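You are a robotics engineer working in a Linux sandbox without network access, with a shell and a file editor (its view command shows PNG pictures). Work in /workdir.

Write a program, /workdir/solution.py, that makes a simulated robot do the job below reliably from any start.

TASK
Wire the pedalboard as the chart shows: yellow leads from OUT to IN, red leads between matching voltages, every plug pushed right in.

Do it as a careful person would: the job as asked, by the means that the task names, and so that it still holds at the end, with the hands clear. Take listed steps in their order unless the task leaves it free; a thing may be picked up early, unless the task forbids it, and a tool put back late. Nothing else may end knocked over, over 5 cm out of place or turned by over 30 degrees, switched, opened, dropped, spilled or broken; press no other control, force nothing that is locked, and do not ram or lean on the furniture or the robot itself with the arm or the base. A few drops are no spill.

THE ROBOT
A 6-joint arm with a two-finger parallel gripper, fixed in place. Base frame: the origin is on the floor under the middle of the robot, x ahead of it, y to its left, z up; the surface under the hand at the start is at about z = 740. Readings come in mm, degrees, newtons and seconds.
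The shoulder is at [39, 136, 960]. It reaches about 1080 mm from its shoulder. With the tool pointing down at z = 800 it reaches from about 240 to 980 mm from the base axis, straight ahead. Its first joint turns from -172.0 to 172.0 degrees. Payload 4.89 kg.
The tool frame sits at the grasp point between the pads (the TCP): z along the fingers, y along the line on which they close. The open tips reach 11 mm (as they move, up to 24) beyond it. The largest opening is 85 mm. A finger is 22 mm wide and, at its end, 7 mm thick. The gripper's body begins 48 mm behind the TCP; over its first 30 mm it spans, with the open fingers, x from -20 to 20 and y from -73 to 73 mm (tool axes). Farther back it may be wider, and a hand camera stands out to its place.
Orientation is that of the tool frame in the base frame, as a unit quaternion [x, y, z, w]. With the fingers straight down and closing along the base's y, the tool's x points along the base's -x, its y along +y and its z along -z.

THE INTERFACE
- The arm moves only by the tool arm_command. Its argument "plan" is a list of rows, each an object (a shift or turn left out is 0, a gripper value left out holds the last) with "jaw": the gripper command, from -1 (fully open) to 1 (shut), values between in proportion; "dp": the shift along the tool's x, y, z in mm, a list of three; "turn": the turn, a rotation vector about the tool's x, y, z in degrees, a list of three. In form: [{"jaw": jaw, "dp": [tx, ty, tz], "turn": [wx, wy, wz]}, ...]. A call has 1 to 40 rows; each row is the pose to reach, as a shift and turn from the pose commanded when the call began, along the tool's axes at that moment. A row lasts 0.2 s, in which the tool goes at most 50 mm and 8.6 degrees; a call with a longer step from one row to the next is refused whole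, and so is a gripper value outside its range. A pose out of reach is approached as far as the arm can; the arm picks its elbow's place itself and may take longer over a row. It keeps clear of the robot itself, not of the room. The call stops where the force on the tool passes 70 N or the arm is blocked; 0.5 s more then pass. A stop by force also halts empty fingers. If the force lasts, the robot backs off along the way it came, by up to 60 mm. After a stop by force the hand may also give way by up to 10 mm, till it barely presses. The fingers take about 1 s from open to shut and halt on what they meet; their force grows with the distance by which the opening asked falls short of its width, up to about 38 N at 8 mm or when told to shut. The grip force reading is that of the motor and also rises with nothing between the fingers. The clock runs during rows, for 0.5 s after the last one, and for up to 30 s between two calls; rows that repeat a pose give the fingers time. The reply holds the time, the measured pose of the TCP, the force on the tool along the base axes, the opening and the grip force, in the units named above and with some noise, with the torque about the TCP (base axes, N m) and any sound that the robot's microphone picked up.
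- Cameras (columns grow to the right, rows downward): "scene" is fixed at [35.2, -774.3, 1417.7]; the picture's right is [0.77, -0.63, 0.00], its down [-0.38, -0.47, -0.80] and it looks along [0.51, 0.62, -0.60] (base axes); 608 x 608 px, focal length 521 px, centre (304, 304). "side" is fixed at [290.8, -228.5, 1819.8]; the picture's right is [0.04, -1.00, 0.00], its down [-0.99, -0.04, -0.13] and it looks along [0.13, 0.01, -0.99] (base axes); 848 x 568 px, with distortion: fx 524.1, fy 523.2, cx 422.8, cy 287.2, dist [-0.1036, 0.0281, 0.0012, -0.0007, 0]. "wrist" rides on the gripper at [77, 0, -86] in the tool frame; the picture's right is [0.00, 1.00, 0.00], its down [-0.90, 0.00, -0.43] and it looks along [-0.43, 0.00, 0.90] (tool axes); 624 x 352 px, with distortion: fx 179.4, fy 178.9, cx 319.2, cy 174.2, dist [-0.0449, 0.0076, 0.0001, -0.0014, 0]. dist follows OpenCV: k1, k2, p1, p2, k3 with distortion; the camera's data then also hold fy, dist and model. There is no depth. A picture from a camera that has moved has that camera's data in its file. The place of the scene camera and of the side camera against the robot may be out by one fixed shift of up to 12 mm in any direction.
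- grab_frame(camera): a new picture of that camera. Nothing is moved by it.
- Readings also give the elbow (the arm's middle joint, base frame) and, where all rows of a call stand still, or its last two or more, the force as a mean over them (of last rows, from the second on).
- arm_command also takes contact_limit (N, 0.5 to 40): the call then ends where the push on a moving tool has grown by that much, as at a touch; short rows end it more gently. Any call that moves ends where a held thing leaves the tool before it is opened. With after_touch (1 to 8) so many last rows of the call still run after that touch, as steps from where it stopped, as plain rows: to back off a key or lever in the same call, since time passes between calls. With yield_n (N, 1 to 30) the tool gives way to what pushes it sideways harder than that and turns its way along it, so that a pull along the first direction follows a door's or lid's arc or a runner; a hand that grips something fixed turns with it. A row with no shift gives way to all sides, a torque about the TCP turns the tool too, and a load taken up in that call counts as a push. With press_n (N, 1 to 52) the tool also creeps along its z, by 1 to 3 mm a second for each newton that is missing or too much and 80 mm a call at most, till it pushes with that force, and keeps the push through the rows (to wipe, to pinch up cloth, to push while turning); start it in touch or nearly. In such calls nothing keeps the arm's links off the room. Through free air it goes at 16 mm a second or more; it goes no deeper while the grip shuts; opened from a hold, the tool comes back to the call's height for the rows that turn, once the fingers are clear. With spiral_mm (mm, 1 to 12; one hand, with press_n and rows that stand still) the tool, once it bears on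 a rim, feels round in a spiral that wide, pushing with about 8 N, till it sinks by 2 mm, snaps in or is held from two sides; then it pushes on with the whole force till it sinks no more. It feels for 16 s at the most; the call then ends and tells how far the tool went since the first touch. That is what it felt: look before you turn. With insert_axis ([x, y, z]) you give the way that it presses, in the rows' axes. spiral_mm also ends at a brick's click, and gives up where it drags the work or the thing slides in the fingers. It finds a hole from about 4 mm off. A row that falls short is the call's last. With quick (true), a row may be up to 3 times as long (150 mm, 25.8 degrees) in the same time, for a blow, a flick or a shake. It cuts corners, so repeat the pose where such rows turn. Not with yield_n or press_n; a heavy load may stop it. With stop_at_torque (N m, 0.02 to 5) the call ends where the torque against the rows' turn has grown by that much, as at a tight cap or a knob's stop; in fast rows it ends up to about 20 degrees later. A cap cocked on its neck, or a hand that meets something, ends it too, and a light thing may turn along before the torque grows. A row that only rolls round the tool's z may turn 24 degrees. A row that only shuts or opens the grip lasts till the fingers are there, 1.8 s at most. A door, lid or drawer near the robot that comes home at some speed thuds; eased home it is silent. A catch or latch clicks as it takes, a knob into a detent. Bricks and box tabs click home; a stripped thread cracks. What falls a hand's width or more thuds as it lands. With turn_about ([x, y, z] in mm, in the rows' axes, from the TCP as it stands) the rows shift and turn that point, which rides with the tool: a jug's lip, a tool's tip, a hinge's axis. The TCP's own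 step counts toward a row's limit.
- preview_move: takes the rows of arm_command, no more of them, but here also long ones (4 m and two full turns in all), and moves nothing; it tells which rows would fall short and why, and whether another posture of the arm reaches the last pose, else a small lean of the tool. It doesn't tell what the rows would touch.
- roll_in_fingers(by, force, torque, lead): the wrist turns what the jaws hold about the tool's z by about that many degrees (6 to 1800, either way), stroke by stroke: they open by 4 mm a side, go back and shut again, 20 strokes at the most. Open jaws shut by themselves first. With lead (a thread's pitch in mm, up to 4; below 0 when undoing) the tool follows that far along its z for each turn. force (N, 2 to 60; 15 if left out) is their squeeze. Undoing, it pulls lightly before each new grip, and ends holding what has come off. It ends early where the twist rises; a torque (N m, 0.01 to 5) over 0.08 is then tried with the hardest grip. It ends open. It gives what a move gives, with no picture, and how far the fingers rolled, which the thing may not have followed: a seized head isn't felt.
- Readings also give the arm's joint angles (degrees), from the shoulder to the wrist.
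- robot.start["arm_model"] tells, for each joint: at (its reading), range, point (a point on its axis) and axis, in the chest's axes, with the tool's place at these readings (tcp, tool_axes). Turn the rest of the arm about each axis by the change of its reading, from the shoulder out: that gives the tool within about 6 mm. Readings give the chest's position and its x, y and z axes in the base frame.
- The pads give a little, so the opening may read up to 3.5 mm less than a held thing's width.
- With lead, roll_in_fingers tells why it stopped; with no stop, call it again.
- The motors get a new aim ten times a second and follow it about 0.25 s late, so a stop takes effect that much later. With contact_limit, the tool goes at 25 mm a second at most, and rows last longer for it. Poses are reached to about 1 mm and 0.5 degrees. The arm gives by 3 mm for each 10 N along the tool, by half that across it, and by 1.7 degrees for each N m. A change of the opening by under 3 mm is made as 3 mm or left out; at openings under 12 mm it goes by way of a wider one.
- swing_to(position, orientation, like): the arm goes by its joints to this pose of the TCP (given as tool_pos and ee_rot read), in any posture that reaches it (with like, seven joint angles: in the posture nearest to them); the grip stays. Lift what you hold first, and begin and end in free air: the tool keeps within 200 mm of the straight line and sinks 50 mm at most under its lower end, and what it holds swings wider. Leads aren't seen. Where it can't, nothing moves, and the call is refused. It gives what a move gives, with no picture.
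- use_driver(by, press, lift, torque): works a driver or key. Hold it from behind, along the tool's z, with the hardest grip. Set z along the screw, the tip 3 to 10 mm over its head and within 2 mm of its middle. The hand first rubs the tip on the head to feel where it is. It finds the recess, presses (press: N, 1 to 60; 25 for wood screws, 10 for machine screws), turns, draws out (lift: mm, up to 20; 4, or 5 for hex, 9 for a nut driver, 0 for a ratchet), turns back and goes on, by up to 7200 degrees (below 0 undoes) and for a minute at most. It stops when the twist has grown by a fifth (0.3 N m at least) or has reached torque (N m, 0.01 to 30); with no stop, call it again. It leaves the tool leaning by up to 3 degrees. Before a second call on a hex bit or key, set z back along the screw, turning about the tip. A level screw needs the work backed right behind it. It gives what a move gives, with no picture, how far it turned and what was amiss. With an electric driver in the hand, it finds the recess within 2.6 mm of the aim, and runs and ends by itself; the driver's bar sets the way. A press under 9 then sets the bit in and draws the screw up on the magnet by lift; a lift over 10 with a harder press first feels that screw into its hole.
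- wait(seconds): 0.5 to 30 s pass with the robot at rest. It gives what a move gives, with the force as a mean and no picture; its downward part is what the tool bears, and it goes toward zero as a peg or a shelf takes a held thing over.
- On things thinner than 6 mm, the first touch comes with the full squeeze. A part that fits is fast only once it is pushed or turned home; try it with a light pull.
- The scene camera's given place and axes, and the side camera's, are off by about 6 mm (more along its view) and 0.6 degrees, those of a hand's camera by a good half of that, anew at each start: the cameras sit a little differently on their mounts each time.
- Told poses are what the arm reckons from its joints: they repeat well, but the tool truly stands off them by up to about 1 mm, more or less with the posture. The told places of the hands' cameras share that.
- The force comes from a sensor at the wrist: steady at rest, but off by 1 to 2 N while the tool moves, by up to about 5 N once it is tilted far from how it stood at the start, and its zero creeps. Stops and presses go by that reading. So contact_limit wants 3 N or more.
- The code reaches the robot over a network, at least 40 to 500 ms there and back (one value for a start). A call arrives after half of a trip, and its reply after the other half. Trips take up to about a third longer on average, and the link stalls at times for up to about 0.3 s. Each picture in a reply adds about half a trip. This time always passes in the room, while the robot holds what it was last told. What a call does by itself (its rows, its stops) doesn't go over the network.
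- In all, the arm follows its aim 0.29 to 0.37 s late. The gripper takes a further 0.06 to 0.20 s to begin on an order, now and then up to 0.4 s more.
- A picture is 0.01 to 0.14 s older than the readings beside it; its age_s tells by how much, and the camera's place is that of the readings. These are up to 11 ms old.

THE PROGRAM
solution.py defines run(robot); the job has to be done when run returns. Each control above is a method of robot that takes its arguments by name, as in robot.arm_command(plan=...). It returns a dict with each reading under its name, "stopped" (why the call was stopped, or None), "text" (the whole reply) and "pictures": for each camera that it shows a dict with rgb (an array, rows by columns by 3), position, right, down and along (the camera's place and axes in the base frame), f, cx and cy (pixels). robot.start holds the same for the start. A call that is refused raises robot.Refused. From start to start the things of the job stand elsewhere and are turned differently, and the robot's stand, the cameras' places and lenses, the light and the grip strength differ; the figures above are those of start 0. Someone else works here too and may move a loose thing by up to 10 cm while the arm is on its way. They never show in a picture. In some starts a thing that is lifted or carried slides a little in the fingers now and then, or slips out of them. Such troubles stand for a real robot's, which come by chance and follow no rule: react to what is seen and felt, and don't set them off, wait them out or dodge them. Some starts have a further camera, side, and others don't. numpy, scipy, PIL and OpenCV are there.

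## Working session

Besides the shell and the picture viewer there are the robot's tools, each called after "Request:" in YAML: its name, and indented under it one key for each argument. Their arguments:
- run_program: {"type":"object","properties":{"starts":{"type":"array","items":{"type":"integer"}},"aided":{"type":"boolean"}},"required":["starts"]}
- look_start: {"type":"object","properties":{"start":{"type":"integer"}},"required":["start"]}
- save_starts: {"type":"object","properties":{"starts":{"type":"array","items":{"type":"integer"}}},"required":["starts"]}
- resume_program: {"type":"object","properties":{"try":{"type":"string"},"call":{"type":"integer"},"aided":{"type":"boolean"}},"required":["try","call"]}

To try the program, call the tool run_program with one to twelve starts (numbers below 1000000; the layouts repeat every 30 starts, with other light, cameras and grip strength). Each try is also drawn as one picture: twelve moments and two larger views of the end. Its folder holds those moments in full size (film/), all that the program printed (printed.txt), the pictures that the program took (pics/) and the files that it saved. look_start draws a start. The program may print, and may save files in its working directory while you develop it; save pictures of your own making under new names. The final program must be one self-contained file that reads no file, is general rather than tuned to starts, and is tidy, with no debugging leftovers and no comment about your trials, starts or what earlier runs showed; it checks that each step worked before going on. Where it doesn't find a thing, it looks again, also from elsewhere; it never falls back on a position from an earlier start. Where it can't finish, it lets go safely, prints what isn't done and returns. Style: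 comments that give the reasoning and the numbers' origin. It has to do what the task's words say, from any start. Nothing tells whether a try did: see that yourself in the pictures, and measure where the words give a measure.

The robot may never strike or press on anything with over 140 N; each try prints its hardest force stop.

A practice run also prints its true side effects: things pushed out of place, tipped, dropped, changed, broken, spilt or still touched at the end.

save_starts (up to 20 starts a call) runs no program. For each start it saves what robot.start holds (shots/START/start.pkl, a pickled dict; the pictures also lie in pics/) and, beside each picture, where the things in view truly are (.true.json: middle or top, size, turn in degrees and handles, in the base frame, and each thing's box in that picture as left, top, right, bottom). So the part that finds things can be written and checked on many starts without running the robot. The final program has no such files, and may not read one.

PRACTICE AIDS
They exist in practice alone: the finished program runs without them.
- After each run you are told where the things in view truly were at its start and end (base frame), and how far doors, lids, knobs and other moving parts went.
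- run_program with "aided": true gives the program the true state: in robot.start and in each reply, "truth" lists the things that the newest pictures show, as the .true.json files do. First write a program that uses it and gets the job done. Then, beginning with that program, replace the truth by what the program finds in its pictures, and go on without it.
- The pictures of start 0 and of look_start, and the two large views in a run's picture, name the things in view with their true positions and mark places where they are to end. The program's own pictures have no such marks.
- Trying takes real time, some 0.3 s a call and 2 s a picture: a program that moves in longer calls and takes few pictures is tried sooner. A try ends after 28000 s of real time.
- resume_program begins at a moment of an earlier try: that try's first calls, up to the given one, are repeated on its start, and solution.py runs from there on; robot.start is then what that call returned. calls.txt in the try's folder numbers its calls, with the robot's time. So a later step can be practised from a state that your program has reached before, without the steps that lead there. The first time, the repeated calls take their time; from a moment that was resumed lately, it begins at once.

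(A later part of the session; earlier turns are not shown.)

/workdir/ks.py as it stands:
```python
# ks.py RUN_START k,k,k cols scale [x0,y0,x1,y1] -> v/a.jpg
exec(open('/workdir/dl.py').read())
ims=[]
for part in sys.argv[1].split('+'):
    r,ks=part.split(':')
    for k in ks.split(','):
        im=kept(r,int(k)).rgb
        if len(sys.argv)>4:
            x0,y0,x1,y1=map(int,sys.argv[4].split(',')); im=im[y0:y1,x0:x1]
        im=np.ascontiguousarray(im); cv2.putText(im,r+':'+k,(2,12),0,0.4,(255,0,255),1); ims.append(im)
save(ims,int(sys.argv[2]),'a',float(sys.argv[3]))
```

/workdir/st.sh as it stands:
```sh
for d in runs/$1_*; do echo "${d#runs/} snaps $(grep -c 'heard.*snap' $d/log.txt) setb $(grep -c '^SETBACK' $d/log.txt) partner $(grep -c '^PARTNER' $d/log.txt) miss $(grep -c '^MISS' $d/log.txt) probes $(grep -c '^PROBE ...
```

Request:
run_program:
  starts: [1365,1366,1368,1371,1375,1378,1383,1385,1387,1392,1393,1394]
  aided: false

```text
start 1365: the program ran to its end; ended at 1220 s after 533 calls; force stops 0; side effects: none; picture: runs/056_start1365/film.png
truly, at the start (base frame, mm): yellow patch lead middle [615.0, -585.0, 744.0]; yellow patch plug middle [572.0, -514.0, 747.0], turned 37.0 degrees; yellow patch plug middle [612.0, -502.0, 747.0], turned -180.0 degrees; yellow patch lead middle [715.0, -619.0, 744.0]; yellow patch plug middle [693.0, -538.0, 747.0], turned 20.0 degrees; yellow patch plug middle [735.0, -538.0, 747.0], turned 163.0 degrees; yellow patch lead middle [814.0, -611.0, 744.0]; yellow patch plug middle [801.0, -529.0, 747.0], turned 14.0 degrees; yellow patch plug middle [843.0, -533.0, 747.0], turned 157.0 degrees; red power lead middle [527.0, 160.0, 742.0]; red power plug middle [526.0, 64.0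, 746.0], turned 23.0 degrees; red power plug middle [567.0, 72.0, 746.0], turned 178.0 degrees; red power lead middle [658.0, 207.0, 742.0]; red power plug middle [619.0, 119.0, 746.0], turned 1.0 degrees; red power plug middle [660.0, 111.0, 746.0], turned 155.0 degrees; red power lead middle [724.0, 173.0, 742.0]
truly, at the end (base frame, mm): yellow patch lead middle [715.0, -105.0, 891.0]; yellow patch plug middle [707.0, -129.0, 811.0], turned 10.0 degrees; yellow patch plug middle [706.0, -85.0, 811.0], turned 9.0 degrees; yellow patch lead middle [718.0, -321.0, 891.0]; yellow patch plug middle [715.0, -340.0, 811.0], turned -8.0 degrees; yellow patch plug middle [713.0, -295.0, 812.0], turned -12.0 degrees; yellow patch lead middle [714.0, -213.0, 891.0]; yellow patch plug middle [711.0, -235.0, 811.0], turned -4.0 degrees; yellow patch plug middle [709.0, -189.0, 811.0], turned -8.0 degrees; red power lead middle [741.0, -290.0, 847.0]; red power plug middle [716.0, -371.0, 819.0], turned 178.0 degrees; red power plug middle [790.0, -300.0, 819.0], turned -90.0 degrees; red power lead middle [761.0, -140.0, 877.0]; red power plug middle [788.0, -240.0, 820.0], turned -124.0 degrees; red power plug middle [705.0, -55.0, 819.0], turned -173.0 degrees; red power lead middle [745.0, -130.0, 889.0]
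All seven leads are plugged in.

start 1366: the program ran to its end; ended at 1329 s after 531 calls; force stops 0; side effects: none; picture: runs/056_start1366/film.png
truly, at the start (base frame, mm): yellow patch lead middle [604.0, -448.0, 744.0]; yellow patch plug middle [553.0, -383.0, 747.0], turned 43.0 degrees; yellow patch plug middle [592.0, -366.0, 747.0], turned -174.0 degrees; yellow patch lead middle [711.0, -460.0, 744.0]; yellow patch plug middle [679.0, -383.0, 747.0], turned 29.0 degrees; yellow patch plug middle [720.0, -377.0, 747.0], turned 172.0 degrees; yellow patch lead middle [833.0, -449.0, 744.0]; yellow patch plug middle [776.0, -389.0, 747.0], turned 49.0 degrees; yellow patch plug middle [813.0, -368.0, 747.0], turned -168.0 degrees; red power lead middle [649.0, 385.0, 742.0]; red power plug middle [646.0, 288.0, 746.0], turned 17.0 degrees; red power plug middle [688.0, 297.0, 746.0], turned 175.0 degrees; red power lead middle [657.0, 301.0, 743.0]; red power plug middle [635.0, 210.0, 746.0], turned 1.0 degrees; red power plug middle [676.0, 205.0, 746.0], turned 168.0 degrees; red power lead middle [803.0, 220.0, 742.0]
truly, at the end (base frame, mm): yellow patch lead middle [657.0, 38.0, 865.0]; yellow patch plug middle [672.0, 23.0, 811.0], turned 4.0 degrees; yellow patch plug middle [675.0, 67.0, 811.0], turned 1.0 degrees; yellow patch lead middle [670.0, -60.0, 891.0]; yellow patch plug middle [665.0, -83.0, 811.0], turned 4.0 degrees; yellow patch plug middle [668.0, -37.0, 811.0], turned 2.0 degrees; yellow patch lead middle [663.0, -168.0, 891.0]; yellow patch plug middle [657.0, -188.0, 811.0], turned -11.0 degrees; yellow patch plug middle [660.0, -143.0, 811.0], turned -13.0 degrees; red power lead middle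 [690.0, -139.0, 848.0]; red power plug middle [655.0, -218.0, 819.0], turned -175.0 degrees; red power plug middle [737.0, -156.0, 819.0], turned -99.0 degrees; red power lead middle [718.0, 3.0, 873.0]; red power plug middle [741.0, -95.0, 819.0], turned -135.0 degrees; red power plug middle [677.0, 97.0, 819.0], turned -179.0 degrees; red power lead middle [736.0, 19.0, 835.0]
All seven leads are plugged in.

start 1368: the program ran to its end; ended at 1097 s after 524 calls; force stops 0; side effects: none; picture: runs/056_start1368/film.png
truly, at the start (base frame, mm): yellow patch lead middle [556.0, -460.0, 744.0]; yellow patch plug middle [580.0, -381.0, 747.0], turned -23.0 degrees; yellow patch plug middle [616.0, -403.0, 747.0], turned 131.0 degrees; yellow patch lead middle [774.0, -485.0, 744.0]; yellow patch plug middle [720.0, -422.0, 747.0], turned 46.0 degrees; yellow patch plug middle [758.0, -403.0, 747.0], turned -171.0 degrees; yellow patch lead middle [887.0, -490.0, 744.0]; yellow patch plug middle [866.0, -410.0, 747.0], turned 20.0 degrees; yellow patch plug middle [908.0, -410.0, 747.0], turned 163.0 degrees; red power lead middle [619.0, 288.0, 742.0]; red power plug middle [572.0, 203.0, 746.0], turned -5.0 degrees; red power plug middle [612.0, 191.0, 746.0], turned 150.0 degrees; red power lead middle [708.0, 278.0, 742.0]; red power plug middle [670.0, 189.0, 746.0], turned 2.0 degrees; red power plug middle [712.0, 182.0, 746.0], turned 156.0 degrees; red power lead middle [785.0, 310.0, 742.0]
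truly, at the end (base frame, mm): yellow patch lead middle [734.0, 15.0, 891.0]; yellow patch plug middle [731.0, -6.0, 811.0], turned -4.0 degrees; yellow patch plug middle [729.0, 39.0, 811.0], turned -7.0 degrees; yellow patch lead middle [739.0, -189.0, 885.0]; yellow patch plug middle [742.0, -217.0, 812.0], turned 9.0 degrees; yellow patch plug middle [739.0, -172.0, 811.0], turned 7.0 degrees; yellow patch lead middle [739.0, -84.0, 889.0]; yellow patch plug middle [736.0, -112.0, 811.0], turned 12.0 degrees; yellow patch plug middle [734.0, -66.0, 811.0], turned 9.0 degrees; red power lead middle [771.0, -168.0, 878.0]; red power plug middle [744.0, -247.0, 819.0], turned -178.0 degrees; red power plug middle [817.0, -175.0, 819.0], turned -89.0 degrees; red power lead middle [785.0, 3.0, 838.0]; red power plug middle [732.0, -36.0, 820.0], turned 131.0 degrees; red power plug middle [810.0, -55.0, 819.0], turned -91.0 degrees; red power lead middle [764.0, -41.0, 839.0]
All seven leads are plugged in.

start 1371: the program ran to its end; ended at 592 s after 343 calls; force stops 0; side effects: wk power lead4 is still touched; picture: runs/056_start1371/film.png
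truly, at the start (base frame, mm): yellow patch lead middle [538.0, -431.0, 744.0]; yellow patch plug middle [482.0, -369.0, 747.0], turned 47.0 degrees; yellow patch plug middle [520.0, -350.0, 747.0], turned -170.0 degrees; yellow patch lead middle [632.0, -438.0, 744.0]; yellow patch plug middle [581.0, -373.0, 747.0], turned 43.0 degrees; yellow patch plug middle [620.0, -356.0, 747.0], turned -174.0 degrees; yellow patch lead middle [721.0, -440.0, 744.0]; yellow patch plug middle [703.0, -359.0, 747.0], turned 18.0 degrees; yellow patch plug middle [745.0, -360.0, 747.0], turned 161.0 degrees; red power lead middle [444.0, 370.0, 742.0]; red power plug middle [442.0, 274.0, 746.0], turned 23.0 degrees; red power plug middle [483.0, 282.0, 746.0], turned 178.0 degrees; red power lead middle [540.0, 352.0, 742.0]; red power plug middle [520.0, 258.0, 746.0], turned 13.0 degrees; red power plug middle [562.0, 258.0, 746.0], turned 167.0 degrees; red power lead middle [615.0, 364.0, 742.0]
truly, at the end (base frame, mm): yellow patch lead middle [601.0, 55.0, 891.0]; yellow patch plug middle [593.0, 32.0, 811.0], turned 1.0 degrees; yellow patch plug middle [600.0, 77.0, 811.0], turned -2.0 degrees; yellow patch lead middle [585.0, -50.0, 891.0]; yellow patch plug middle [577.0, -73.0, 811.0], turned -1.0 degrees; yellow patch plug middle [584.0, -27.0, 811.0], turned -3.0 degrees; yellow patch lead middle [569.0, -154.0, 891.0]; yellow patch plug middle [561.0, -176.0, 811.0], turned 0.0 degrees; yellow patch plug middle [568.0, -132.0, 811.0], turned -2.0 degrees; red power lead middle [444.0, 370.0, 742.0]; red power plug middle [442.0, 274.0, 746.0], turned 23.0 degrees; red power plug middle [483.0, 282.0, 746.0], turned 178.0 degrees; red power lead middle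 [540.0, 352.0, 742.0]; red power plug middle [520.0, 258.0, 746.0], turned 13.0 degrees; red power plug middle [562.0, 258.0, 746.0], turned 167.0 degrees; red power lead middle [754.0, 14.0, 787.0]
Stopped: the hand is caught in a cord.
Not done: the lead between 15V and TREMOLO DC.
Not done: the lead between ECHO DC and 12V.
Not done: the lead between 9V and FUZZ DC.

start 1375: the program ran to its end; ended at 1106 s after 551 calls; force stops 0; side effects: none; picture: runs/056_start1375/film.png
truly, at the start (base frame, mm): yellow patch lead middle [576.0, -375.0, 744.0]; yellow patch plug middle [520.0, -314.0, 747.0], turned 48.0 degrees; yellow patch plug middle [557.0, -295.0, 747.0], turned -169.0 degrees; yellow patch lead middle [641.0, -381.0, 744.0]; yellow patch plug middle [638.0, -298.0, 747.0], turned 8.0 degrees; yellow patch plug middle [679.0, -307.0, 747.0], turned 151.0 degrees; yellow patch lead middle [802.0, -382.0, 744.0]; yellow patch plug middle [756.0, -313.0, 747.0], turned 39.0 degrees; yellow patch plug middle [796.0, -300.0, 747.0], turned -178.0 degrees; red power lead middle [500.0, 353.0, 742.0]; red power plug middle [461.0, 265.0, 746.0], turned 1.0 degrees; red power plug middle [502.0, 256.0, 746.0], turned 155.0 degrees; red power lead middle [593.0, 379.0, 742.0]; red power plug middle [584.0, 283.0, 746.0], turned 19.0 degrees; red power plug middle [625.0, 288.0, 746.0], turned 173.0 degrees; red power lead middle [679.0, 407.0, 742.0]
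truly, at the end (base frame, mm): yellow patch lead middle [656.0, 99.0, 859.0]; yellow patch plug middle [681.0, 82.0, 812.0], turned -8.0 degrees; yellow patch plug middle [681.0, 127.0, 811.0], turned -13.0 degrees; yellow patch lead middle [683.0, 0.0, 891.0]; yellow patch plug middle [679.0, -24.0, 811.0], turned 7.0 degrees; yellow patch plug middle [679.0, 22.0, 811.0], turned 5.0 degrees; yellow patch lead middle [681.0, -105.0, 891.0]; yellow patch plug middle [677.0, -129.0, 811.0], turned 8.0 degrees; yellow patch plug middle [677.0, -84.0, 811.0], turned 5.0 degrees; red power lead middle [733.0, 69.0, 873.0]; red power plug middle [755.0, -32.0, 819.0], turned -135.0 degrees; red power plug middle [682.0, 157.0, 819.0], turned -165.0 degrees; red power lead middle [743.0, 88.0, 861.0]; red power plug middle [680.0, 52.0, 819.0], turned 149.0 degrees; red power plug middle [757.0, 28.0, 819.0], turned -99.0 degrees; red power lead middle [709.0, 50.0, 854.0]
All seven leads are plugged in.

start 1378: the program ran to its end; ended at 1320 s after 555 calls; force stops 0; side effects: none; picture: runs/056_start1378/film.png
truly, at the start (base frame, mm): yellow patch lead middle [513.0, -348.0, 744.0]; yellow patch plug middle [496.0, -266.0, 747.0], turned 17.0 degrees; yellow patch plug middle [538.0, -268.0, 747.0], turned 161.0 degrees; yellow patch lead middle [639.0, -445.0, 744.0]; yellow patch plug middle [608.0, -368.0, 747.0], turned 27.0 degrees; yellow patch plug middle [650.0, -363.0, 747.0], turned 170.0 degrees; yellow patch lead middle [705.0, -393.0, 744.0]; yellow patch plug middle [727.0, -313.0, 747.0], turned -10.0 degrees; yellow patch plug middle [763.0, -334.0, 747.0], turned 133.0 degrees; red power lead middle [529.0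, 246.0, 743.0]; red power plug middle [484.0, 166.0, 746.0], turned -19.0 degrees; red power plug middle [522.0, 148.0, 746.0], turned 151.0 degrees; red power lead middle [559.0, 356.0, 742.0]; red power plug middle [571.0, 261.0, 746.0], turned 31.0 degrees; red power plug middle [611.0, 275.0, 746.0], turned -177.0 degrees; red power lead middle [692.0, 340.0, 742.0]
truly, at the end (base frame, mm): yellow patch lead middle [694.0, -40.0, 891.0]; yellow patch plug middle [690.0, -61.0, 811.0], turned -9.0 degrees; yellow patch plug middle [691.0, -15.0, 811.0], turned -11.0 degrees; yellow patch lead middle [696.0, 68.0, 891.0]; yellow patch plug middle [692.0, 45.0, 811.0], turned 7.0 degrees; yellow patch plug middle [694.0, 90.0, 811.0], turned 4.0 degrees; yellow patch lead middle [687.0, -139.0, 885.0]; yellow patch plug middle [687.0, -166.0, 811.0], turned 6.0 degrees; yellow patch plug middle [688.0, -121.0, 811.0], turned 6.0 degrees; red power lead middle [727.0, 31.0, 871.0]; red power plug middle [695.0, 120.0, 820.0], turned -172.0 degrees; red power plug middle [766.0, -70.0, 819.0], turned -46.0 degrees; red power lead middle [755.0, 49.0, 870.0]; red power plug middle [692.0, 15.0, 819.0], turned 146.0 degrees; red power plug middle [768.0, -10.0, 820.0], turned -98.0 degrees; red power lead middle [722.0, 11.0, 863.0]
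All seven leads are plugged in.

start 1383: the program ran to its end; ended at 1031 s after 531 calls; force stops 0; side effects: none; picture: runs/056_start1383/film.png
truly, at the start (base frame, mm): yellow patch lead middle [592.0, -375.0, 744.0]; yellow patch plug middle [563.0, -297.0, 747.0], turned 25.0 degrees; yellow patch plug middle [605.0, -293.0, 747.0], turned 169.0 degrees; yellow patch lead middle [702.0, -498.0, 744.0]; yellow patch plug middle [685.0, -417.0, 747.0], turned 17.0 degrees; yellow patch plug middle [727.0, -419.0, 747.0], turned 160.0 degrees; yellow patch lead middle [819.0, -516.0, 744.0]; yellow patch plug middle [788.0, -439.0, 747.0], turned 27.0 degrees; yellow patch plug middle [830.0, -433.0, 747.0], turned 170.0 degrees; red power lead middle [566.0, 233.0, 742.0]; red power plug middle [515.0, 151.0, 746.0], turned -7.0 degrees; red power plug middle [555.0, 137.0, 746.0], turned 147.0 degrees; red power lead middle [662.0, 301.0, 742.0]; red power plug middle [619.0, 215.0, 746.0], turned -5.0 degrees; red power plug middle [660.0, 205.0, 746.0], turned 156.0 degrees; red power lead middle [717.0, 284.0, 742.0]
truly, at the end (base frame, mm): yellow patch lead middle [741.0, -9.0, 857.0]; yellow patch plug middle [760.0, -23.0, 811.0], turned -7.0 degrees; yellow patch plug middle [760.0, 22.0, 811.0], turned -8.0 degrees; yellow patch lead middle [763.0, -102.0, 889.0]; yellow patch plug middle [760.0, -129.0, 811.0], turned 11.0 degrees; yellow patch plug middle [760.0, -83.0, 811.0], turned 5.0 degrees; yellow patch lead middle [760.0, -210.0, 885.0]; yellow patch plug middle [760.0, -234.0, 811.0], turned -7.0 degrees; yellow patch plug middle [760.0, -189.0, 811.0], turned -8.0 degrees; red power lead middle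 [795.0, -188.0, 883.0]; red power plug middle [760.0, -264.0, 819.0], turned 174.0 degrees; red power plug middle [837.0, -196.0, 819.0], turned -99.0 degrees; red power lead middle [814.0, -35.0, 876.0]; red power plug middle [837.0, -136.0, 819.0], turned -127.0 degrees; red power plug middle [760.0, 52.0, 819.0], turned -178.0 degrees; red power lead middle [824.0, -18.0, 866.0]
All seven leads are plugged in.

start 1385: the program ran to its end; ended at 2221 s after 1022 calls; force stops 0; side effects: none; picture: runs/056_start1385/film.png
truly, at the start (base frame, mm): yellow patch lead middle [620.0, -406.0, 744.0]; yellow patch plug middle [576.0, -335.0, 747.0], turned 37.0 degrees; yellow patch plug middle [616.0, -323.0, 747.0], turned -180.0 degrees; yellow patch lead middle [674.0, -384.0, 744.0]; yellow patch plug middle [665.0, -302.0, 747.0], turned 11.0 degrees; yellow patch plug middle [707.0, -308.0, 747.0], turned 154.0 degrees; yellow patch lead middle [803.0, -422.0, 744.0]; yellow patch plug middle [766.0, -347.0, 747.0], turned 31.0 degrees; yellow patch plug middle [808.0, -339.0, 747.0], turned 174.0 degrees; red power lead middle [584.0, 359.0, 742.0]; red power plug middle [551.0, 268.0, 746.0], turned 5.0 degrees; red power plug middle [593.0, 263.0, 746.0], turned 159.0 degrees; red power lead middle [650.0, 381.0, 742.0]; red power plug middle [635.0, 286.0, 746.0], turned 15.0 degrees; red power plug middle [677.0, 288.0, 746.0], turned 170.0 degrees; red power lead middle [878.0, 286.0, 744.0]
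truly, at the end (base frame, mm): yellow patch lead middle [682.0, 97.0, 891.0]; yellow patch plug middle [675.0, 74.0, 811.0], turned 4.0 degrees; yellow patch plug middle [681.0, 119.0, 811.0], turned -1.0 degrees; yellow patch lead middle [668.0, -7.0, 891.0]; yellow patch plug middle [661.0, -31.0, 811.0], turned 6.0 degrees; yellow patch plug middle [667.0, 15.0, 811.0], turned -1.0 degrees; yellow patch lead middle [653.0, -112.0, 891.0]; yellow patch plug middle [646.0, -135.0, 811.0], turned 2.0 degrees; yellow patch plug middle [652.0, -90.0, 811.0], turned -3.0 degrees; red power lead middle [677.0, 51.0, 847.0]; red power plug middle [736.0, -48.0, 819.0], turned -100.0 degrees; red power plug middle [685.0, 149.0, 819.0], turned -26.0 degrees; red power lead middle [739.0, 68.0, 836.0]; red power plug middle [671.0, 45.0, 819.0], turned 150.0 degrees; red power plug middle [744.0, 11.0, 819.0], turned -110.0 degrees; red power lead middle [682.0, -87.0, 858.0]
Setback with the lead between 18V and DRIVE DC: there was no room to take the plug.
Setback with the lead between 18V and DRIVE DC: there was no room to take the plug.
Setback with the lead between 18V and DRIVE DC: there was no room to take the plug.
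Setback with the lead between 18V and DRIVE DC: there was no room to take the plug.
Setback with the lead between 18V and DRIVE DC: there was no room to take the plug.
Setback with the lead between 18V and DRIVE DC: there was no room to take the plug.
Setback with the lead between 9V and FUZZ DC: there was no room to take the plug.
Setback with the lead between 9V and FUZZ DC: there was no room to take the plug.
Setback with the lead between 18V and DRIVE DC: the free end of the lead in 18V was not found.
Setback with the lead between 18V and DRIVE DC: the free end of the lead in 18V was not found.
Setback with the lead between 18V and DRIVE DC: the free end of the lead in 18V was not found.
Setback with the lead between 18V and DRIVE DC: the free end of the lead in 18V was not found.
Setback with the lead between 18V and DRIVE DC: the free end of the lead in 18V was not found.
Setback with the lead between 18V and DRIVE DC: the free end of the lead in 18V was not found.
Setback with the lead between 18V and DRIVE DC: the free end of the lead in 18V was not found.
Setback with the lead between 18V and DRIVE DC: the free end of the lead in 18V was not found.
Setback with the lead between 18V and DRIVE DC: the free end of the lead in 18V was not found.
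Setback with the lead between 18V and DRIVE DC: the free end of the lead in 18V was not found.
Setback with the lead between 18V and DRIVE DC: the free end of the lead in 18V was not found.
Setback with the lead between 18V and DRIVE DC: the free end of the lead in 18V was not found.
Not done: the lead between 18V and DRIVE DC.

start 1387: the program ran to its end; ended at 3696 s after 1798 calls; force stops 0; side effects: none; picture: runs/056_start1387/film.png
truly, at the start (base frame, mm): yellow patch lead middle [484.0, -527.0, 747.0]; yellow patch plug middle [524.0, -461.0, 750.0], turned -59.0 degrees; yellow patch plug middle [549.0, -489.0, 747.0], turned -63.0 degrees; yellow patch lead middle [630.0, -535.0, 744.0]; yellow patch plug middle [628.0, -453.0, 747.0], turned -7.0 degrees; yellow patch plug middle [665.0, -459.0, 747.0], turned 158.0 degrees; yellow patch lead middle [751.0, -537.0, 744.0]; yellow patch plug middle [723.0, -459.0, 747.0], turned 25.0 degrees; yellow patch plug middle [765.0, -455.0, 747.0], turned 168.0 degrees; red power lead middle [485.0, 212.0, 742.0]; red power plug middle [486.0, 115.0, 746.0], turned 25.0 degrees; red power plug middle [526.0, 125.0, 746.0], turned 179.0 degrees; red power lead middle [598.0, 248.0, 742.0]; red power plug middle [565.0, 157.0, 746.0], turned 5.0 degrees; red power plug middle [606.0, 152.0, 746.0], turned 159.0 degrees; red power lead middle [663.0, 197.0, 742.0]
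truly, at the end (base frame, mm): yellow patch lead middle [575.0, 183.0, 751.0]; yellow patch plug middle [639.0, 188.0, 752.0], turned -78.0 degrees; yellow patch plug middle [609.0, 148.0, 750.0], turned -131.0 degrees; yellow patch lead middle [618.0, -58.0, 891.0]; yellow patch plug middle [614.0, -81.0, 811.0], turned 13.0 degrees; yellow patch plug middle [613.0, -36.0, 811.0], turned 8.0 degrees; yellow patch lead middle [621.0, -268.0, 891.0]; yellow patch plug middle [617.0, -292.0, 811.0], turned 7.0 degrees; yellow patch plug middle [616.0, -247.0, 811.0], turned 6.0 degrees; red power lead middle [632.0, -242.0, 849.0]; red power plug middle [617.0, -322.0, 820.0], turned -161.0 degrees; red power plug middle [693.0, -253.0, 820.0], turned -86.0 degrees; red power lead middle [671.0, -92.0, 865.0]; red power plug middle [693.0, -193.0, 819.0], turned -129.0 degrees; red power plug middle [613.0, -6.0, 819.0], turned -177.0 degrees; red power lead middle [680.0, -80.0, 835.0]
Setback with the lead between TREMOLO IN and DRIVE OUT: the lead's other plug is not in sight.
Setback with the lead between TREMOLO IN and DRIVE OUT: the hanging plug did not drop into TREMOLO IN.
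Setback with the lead between TREMOLO IN and DRIVE OUT: the hanging plug did not drop into DRIVE OUT.
Setback with the lead between TREMOLO IN and DRIVE OUT: the hanging plug did not drop into TREMOLO IN.
Setback with the lead between TREMOLO IN and DRIVE OUT: the lead's other plug is not in sight.
Setback with the lead between TREMOLO IN and DRIVE OUT: the plug sits askew in the fingers.
Setback with the lead between TREMOLO IN and DRIVE OUT: the lead's other plug is not in sight.
Setback with the lead between TREMOLO IN and DRIVE OUT: the lead's other plug is not in sight.
Setback with the lead between TREMOLO IN and DRIVE OUT: the lead's other plug is not in sight.
Setback with the lead between TREMOLO IN and DRIVE OUT: the hanging plug did not drop into TREMOLO IN.
Setback with the lead between TREMOLO IN and DRIVE OUT: the hanging plug did not drop into TREMOLO IN.
Setback with the lead between TREMOLO IN and DRIVE OUT: the hanging plug did not drop into TREMOLO IN.
Setback with the lead between TREMOLO IN and DRIVE OUT: the lead's other plug is not in sight.
Setback with the lead between TREMOLO IN and DRIVE OUT: the lead's other plug is not in sight.
Setback with the lead between TREMOLO IN and DRIVE OUT: the lead's other plug is not in sight.
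Not done: the lead between TREMOLO IN and DRIVE OUT.

start 1392: the program ran to its end; ended at 1085 s after 555 calls; force stops 0; side effects: none; picture: runs/056_start1392/film.png
truly, at the start (base frame, mm): yellow patch lead middle [537.0, -463.0, 744.0]; yellow patch plug middle [507.0, -386.0, 747.0], turned 26.0 degrees; yellow patch plug middle [549.0, -381.0, 747.0], turned 169.0 degrees; yellow patch lead middle [661.0, -593.0, 744.0]; yellow patch plug middle [618.0, -522.0, 747.0], turned 36.0 degrees; yellow patch plug middle [659.0, -510.0, 747.0], turned 179.0 degrees; yellow patch lead middle [763.0, -575.0, 744.0]; yellow patch plug middle [772.0, -492.0, 747.0], turned -1.0 degrees; yellow patch plug middle [811.0, -508.0, 747.0], turned 142.0 degrees; red power lead middle [508.0, 100.0, 742.0]; red power plug middle [500.0, 4.0, 746.0], turned 20.0 degrees; red power plug middle [541.0, 10.0, 746.0], turned 168.0 degrees; red power lead middle [605.0, 161.0, 745.0]; red power plug middle [555.0, 82.0, 746.0], turned 163.0 degrees; red power plug middle [596.0, 63.0, 746.0], turned 165.0 degrees; red power lead middle [632.0, 156.0, 743.0]
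truly, at the end (base frame, mm): yellow patch lead middle [713.0, -100.0, 891.0]; yellow patch plug middle [705.0, -123.0, 811.0], turned 11.0 degrees; yellow patch plug middle [705.0, -78.0, 812.0], turned 5.0 degrees; yellow patch lead middle [706.0, -310.0, 891.0]; yellow patch plug middle [702.0, -334.0, 811.0], turned 10.0 degrees; yellow patch plug middle [702.0, -289.0, 811.0], turned 4.0 degrees; yellow patch lead middle [707.0, -205.0, 891.0]; yellow patch plug middle [703.0, -229.0, 811.0], turned 11.0 degrees; yellow patch plug middle [704.0, -183.0, 811.0], turned 5.0 degrees; red power lead middle [731.0, -284.0, 855.0]; red power plug middle [701.0, -364.0, 819.0], turned 172.0 degrees; red power plug middle [779.0, -297.0, 819.0], turned -103.0 degrees; red power lead middle [763.0, -134.0, 866.0]; red power plug middle [780.0, -237.0, 820.0], turned -132.0 degrees; red power plug middle [705.0, -48.0, 819.0], turned -175.0 degrees; red power lead middle [741.0, -124.0, 887.0]
All seven leads are plugged in.

start 1393: the program ran to its end; ended at 1210 s after 481 calls; force stops 0; side effects: none; picture: runs/056_start1393/film.png
truly, at the start (base frame, mm): yellow patch lead middle [585.0, -593.0, 745.0]; yellow patch plug middle [531.0, -530.0, 747.0], turned 28.0 degrees; yellow patch plug middle [566.0, -513.0, 747.0], turned 2.0 degrees; yellow patch lead middle [633.0, -584.0, 747.0]; yellow patch plug middle [636.0, -502.0, 747.0], turned -17.0 degrees; yellow patch plug middle [676.0, -512.0, 747.0], turned -26.0 degrees; yellow patch lead middle [735.0, -584.0, 744.0]; yellow patch plug middle [721.0, -502.0, 747.0], turned 15.0 degrees; yellow patch plug middle [763.0, -505.0, 747.0], turned 158.0 degrees; red power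 lead middle [503.0, 212.0, 742.0]; red power plug middle [467.0, 122.0, 746.0], turned 3.0 degrees; red power plug middle [509.0, 115.0, 746.0], turned 157.0 degrees; red power lead middle [566.0, 171.0, 742.0]; red power plug middle [567.0, 74.0, 746.0], turned 25.0 degrees; red power plug middle [608.0, 84.0, 746.0], turned 179.0 degrees; red power lead middle [665.0, 188.0, 742.0]
truly, at the end (base frame, mm): yellow patch lead middle [651.0, -292.0, 891.0]; yellow patch plug middle [653.0, -271.0, 811.0], turned -175.0 degrees; yellow patch plug middle [655.0, -316.0, 811.0], turned -169.0 degrees; yellow patch lead middle [654.0, -82.0, 889.0]; yellow patch plug middle [644.0, -105.0, 811.0], turned 24.0 degrees; yellow patch plug middle [641.0, -60.0, 811.0], turned 14.0 degrees; yellow patch lead middle [652.0, -189.0, 891.0]; yellow patch plug middle [649.0, -211.0, 811.0], turned -3.0 degrees; yellow patch plug middle [647.0, -165.0, 811.0], turned -7.0 degrees; red power lead middle [680.0, -265.0, 848.0]; red power plug middle [657.0, -346.0, 819.0], turned -178.0 degrees; red power plug middle [730.0, -274.0, 819.0], turned -94.0 degrees; red power lead middle [699.0, -113.0, 876.0]; red power plug middle [727.0, -213.0, 819.0], turned -123.0 degrees; red power plug middle [640.0, -30.0, 819.0], turned -177.0 degrees; red power lead middle [679.0, -97.0, 876.0]
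All seven leads are plugged in.

start 1394: the program ran to its end; ended at 1207 s after 530 calls; force stops 0; side effects: none; picture: runs/056_start1394/film.png
truly, at the start (base frame, mm): yellow patch lead middle [624.0, -540.0, 744.0]; yellow patch plug middle [601.0, -460.0, 747.0], turned 22.0 degrees; yellow patch plug middle [643.0, -459.0, 747.0], turned 165.0 degrees; yellow patch lead middle [713.0, -524.0, 744.0]; yellow patch plug middle [704.0, -442.0, 747.0], turned 12.0 degrees; yellow patch plug middle [745.0, -448.0, 747.0], turned 155.0 degrees; yellow patch lead middle [802.0, -522.0, 744.0]; yellow patch plug middle [825.0, -442.0, 747.0], turned -11.0 degrees; yellow patch plug middle [861.0, -464.0, 747.0], turned 132.0 degrees; red power lead middle [637.0, 216.0, 742.0]; red power plug middle [589.0, 133.0, 746.0], turned -3.0 degrees; red power plug middle [628.0, 120.0, 746.0], turned 152.0 degrees; red power lead middle [713.0, 269.0, 744.0]; red power plug middle [679.0, 181.0, 747.0], turned -178.0 degrees; red power plug middle [696.0, 180.0, 746.0], turned 175.0 degrees; red power lead middle [745.0, 249.0, 745.0]
truly, at the end (base frame, mm): yellow patch lead middle [780.0, -45.0, 890.0]; yellow patch plug middle [776.0, -69.0, 811.0], turned 2.0 degrees; yellow patch plug middle [781.0, -25.0, 811.0], turned -1.0 degrees; yellow patch lead middle [752.0, -256.0, 882.0]; yellow patch plug middle [750.0, -279.0, 811.0], turned 5.0 degrees; yellow patch plug middle [755.0, -234.0, 812.0], turned 0.0 degrees; yellow patch lead middle [757.0, -142.0, 870.0]; yellow patch plug middle [763.0, -174.0, 811.0], turned 3.0 degrees; yellow patch plug middle [768.0, -129.0, 811.0], turned 0.0 degrees; red power lead middle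 [826.0, -89.0, 877.0]; red power plug middle [838.0, -191.0, 819.0], turned -126.0 degrees; red power plug middle [785.0, 5.0, 819.0], turned 176.0 degrees; red power lead middle [782.0, -233.0, 852.0]; red power plug middle [831.0, -251.0, 820.0], turned 78.0 degrees; red power plug middle [746.0, -309.0, 819.0], turned -78.0 degrees; red power lead middle [799.0, -108.0, 854.0]
Setback with the lead between 9V and FUZZ DC: there was no room to take the plug.
All seven leads are plugged in.
```

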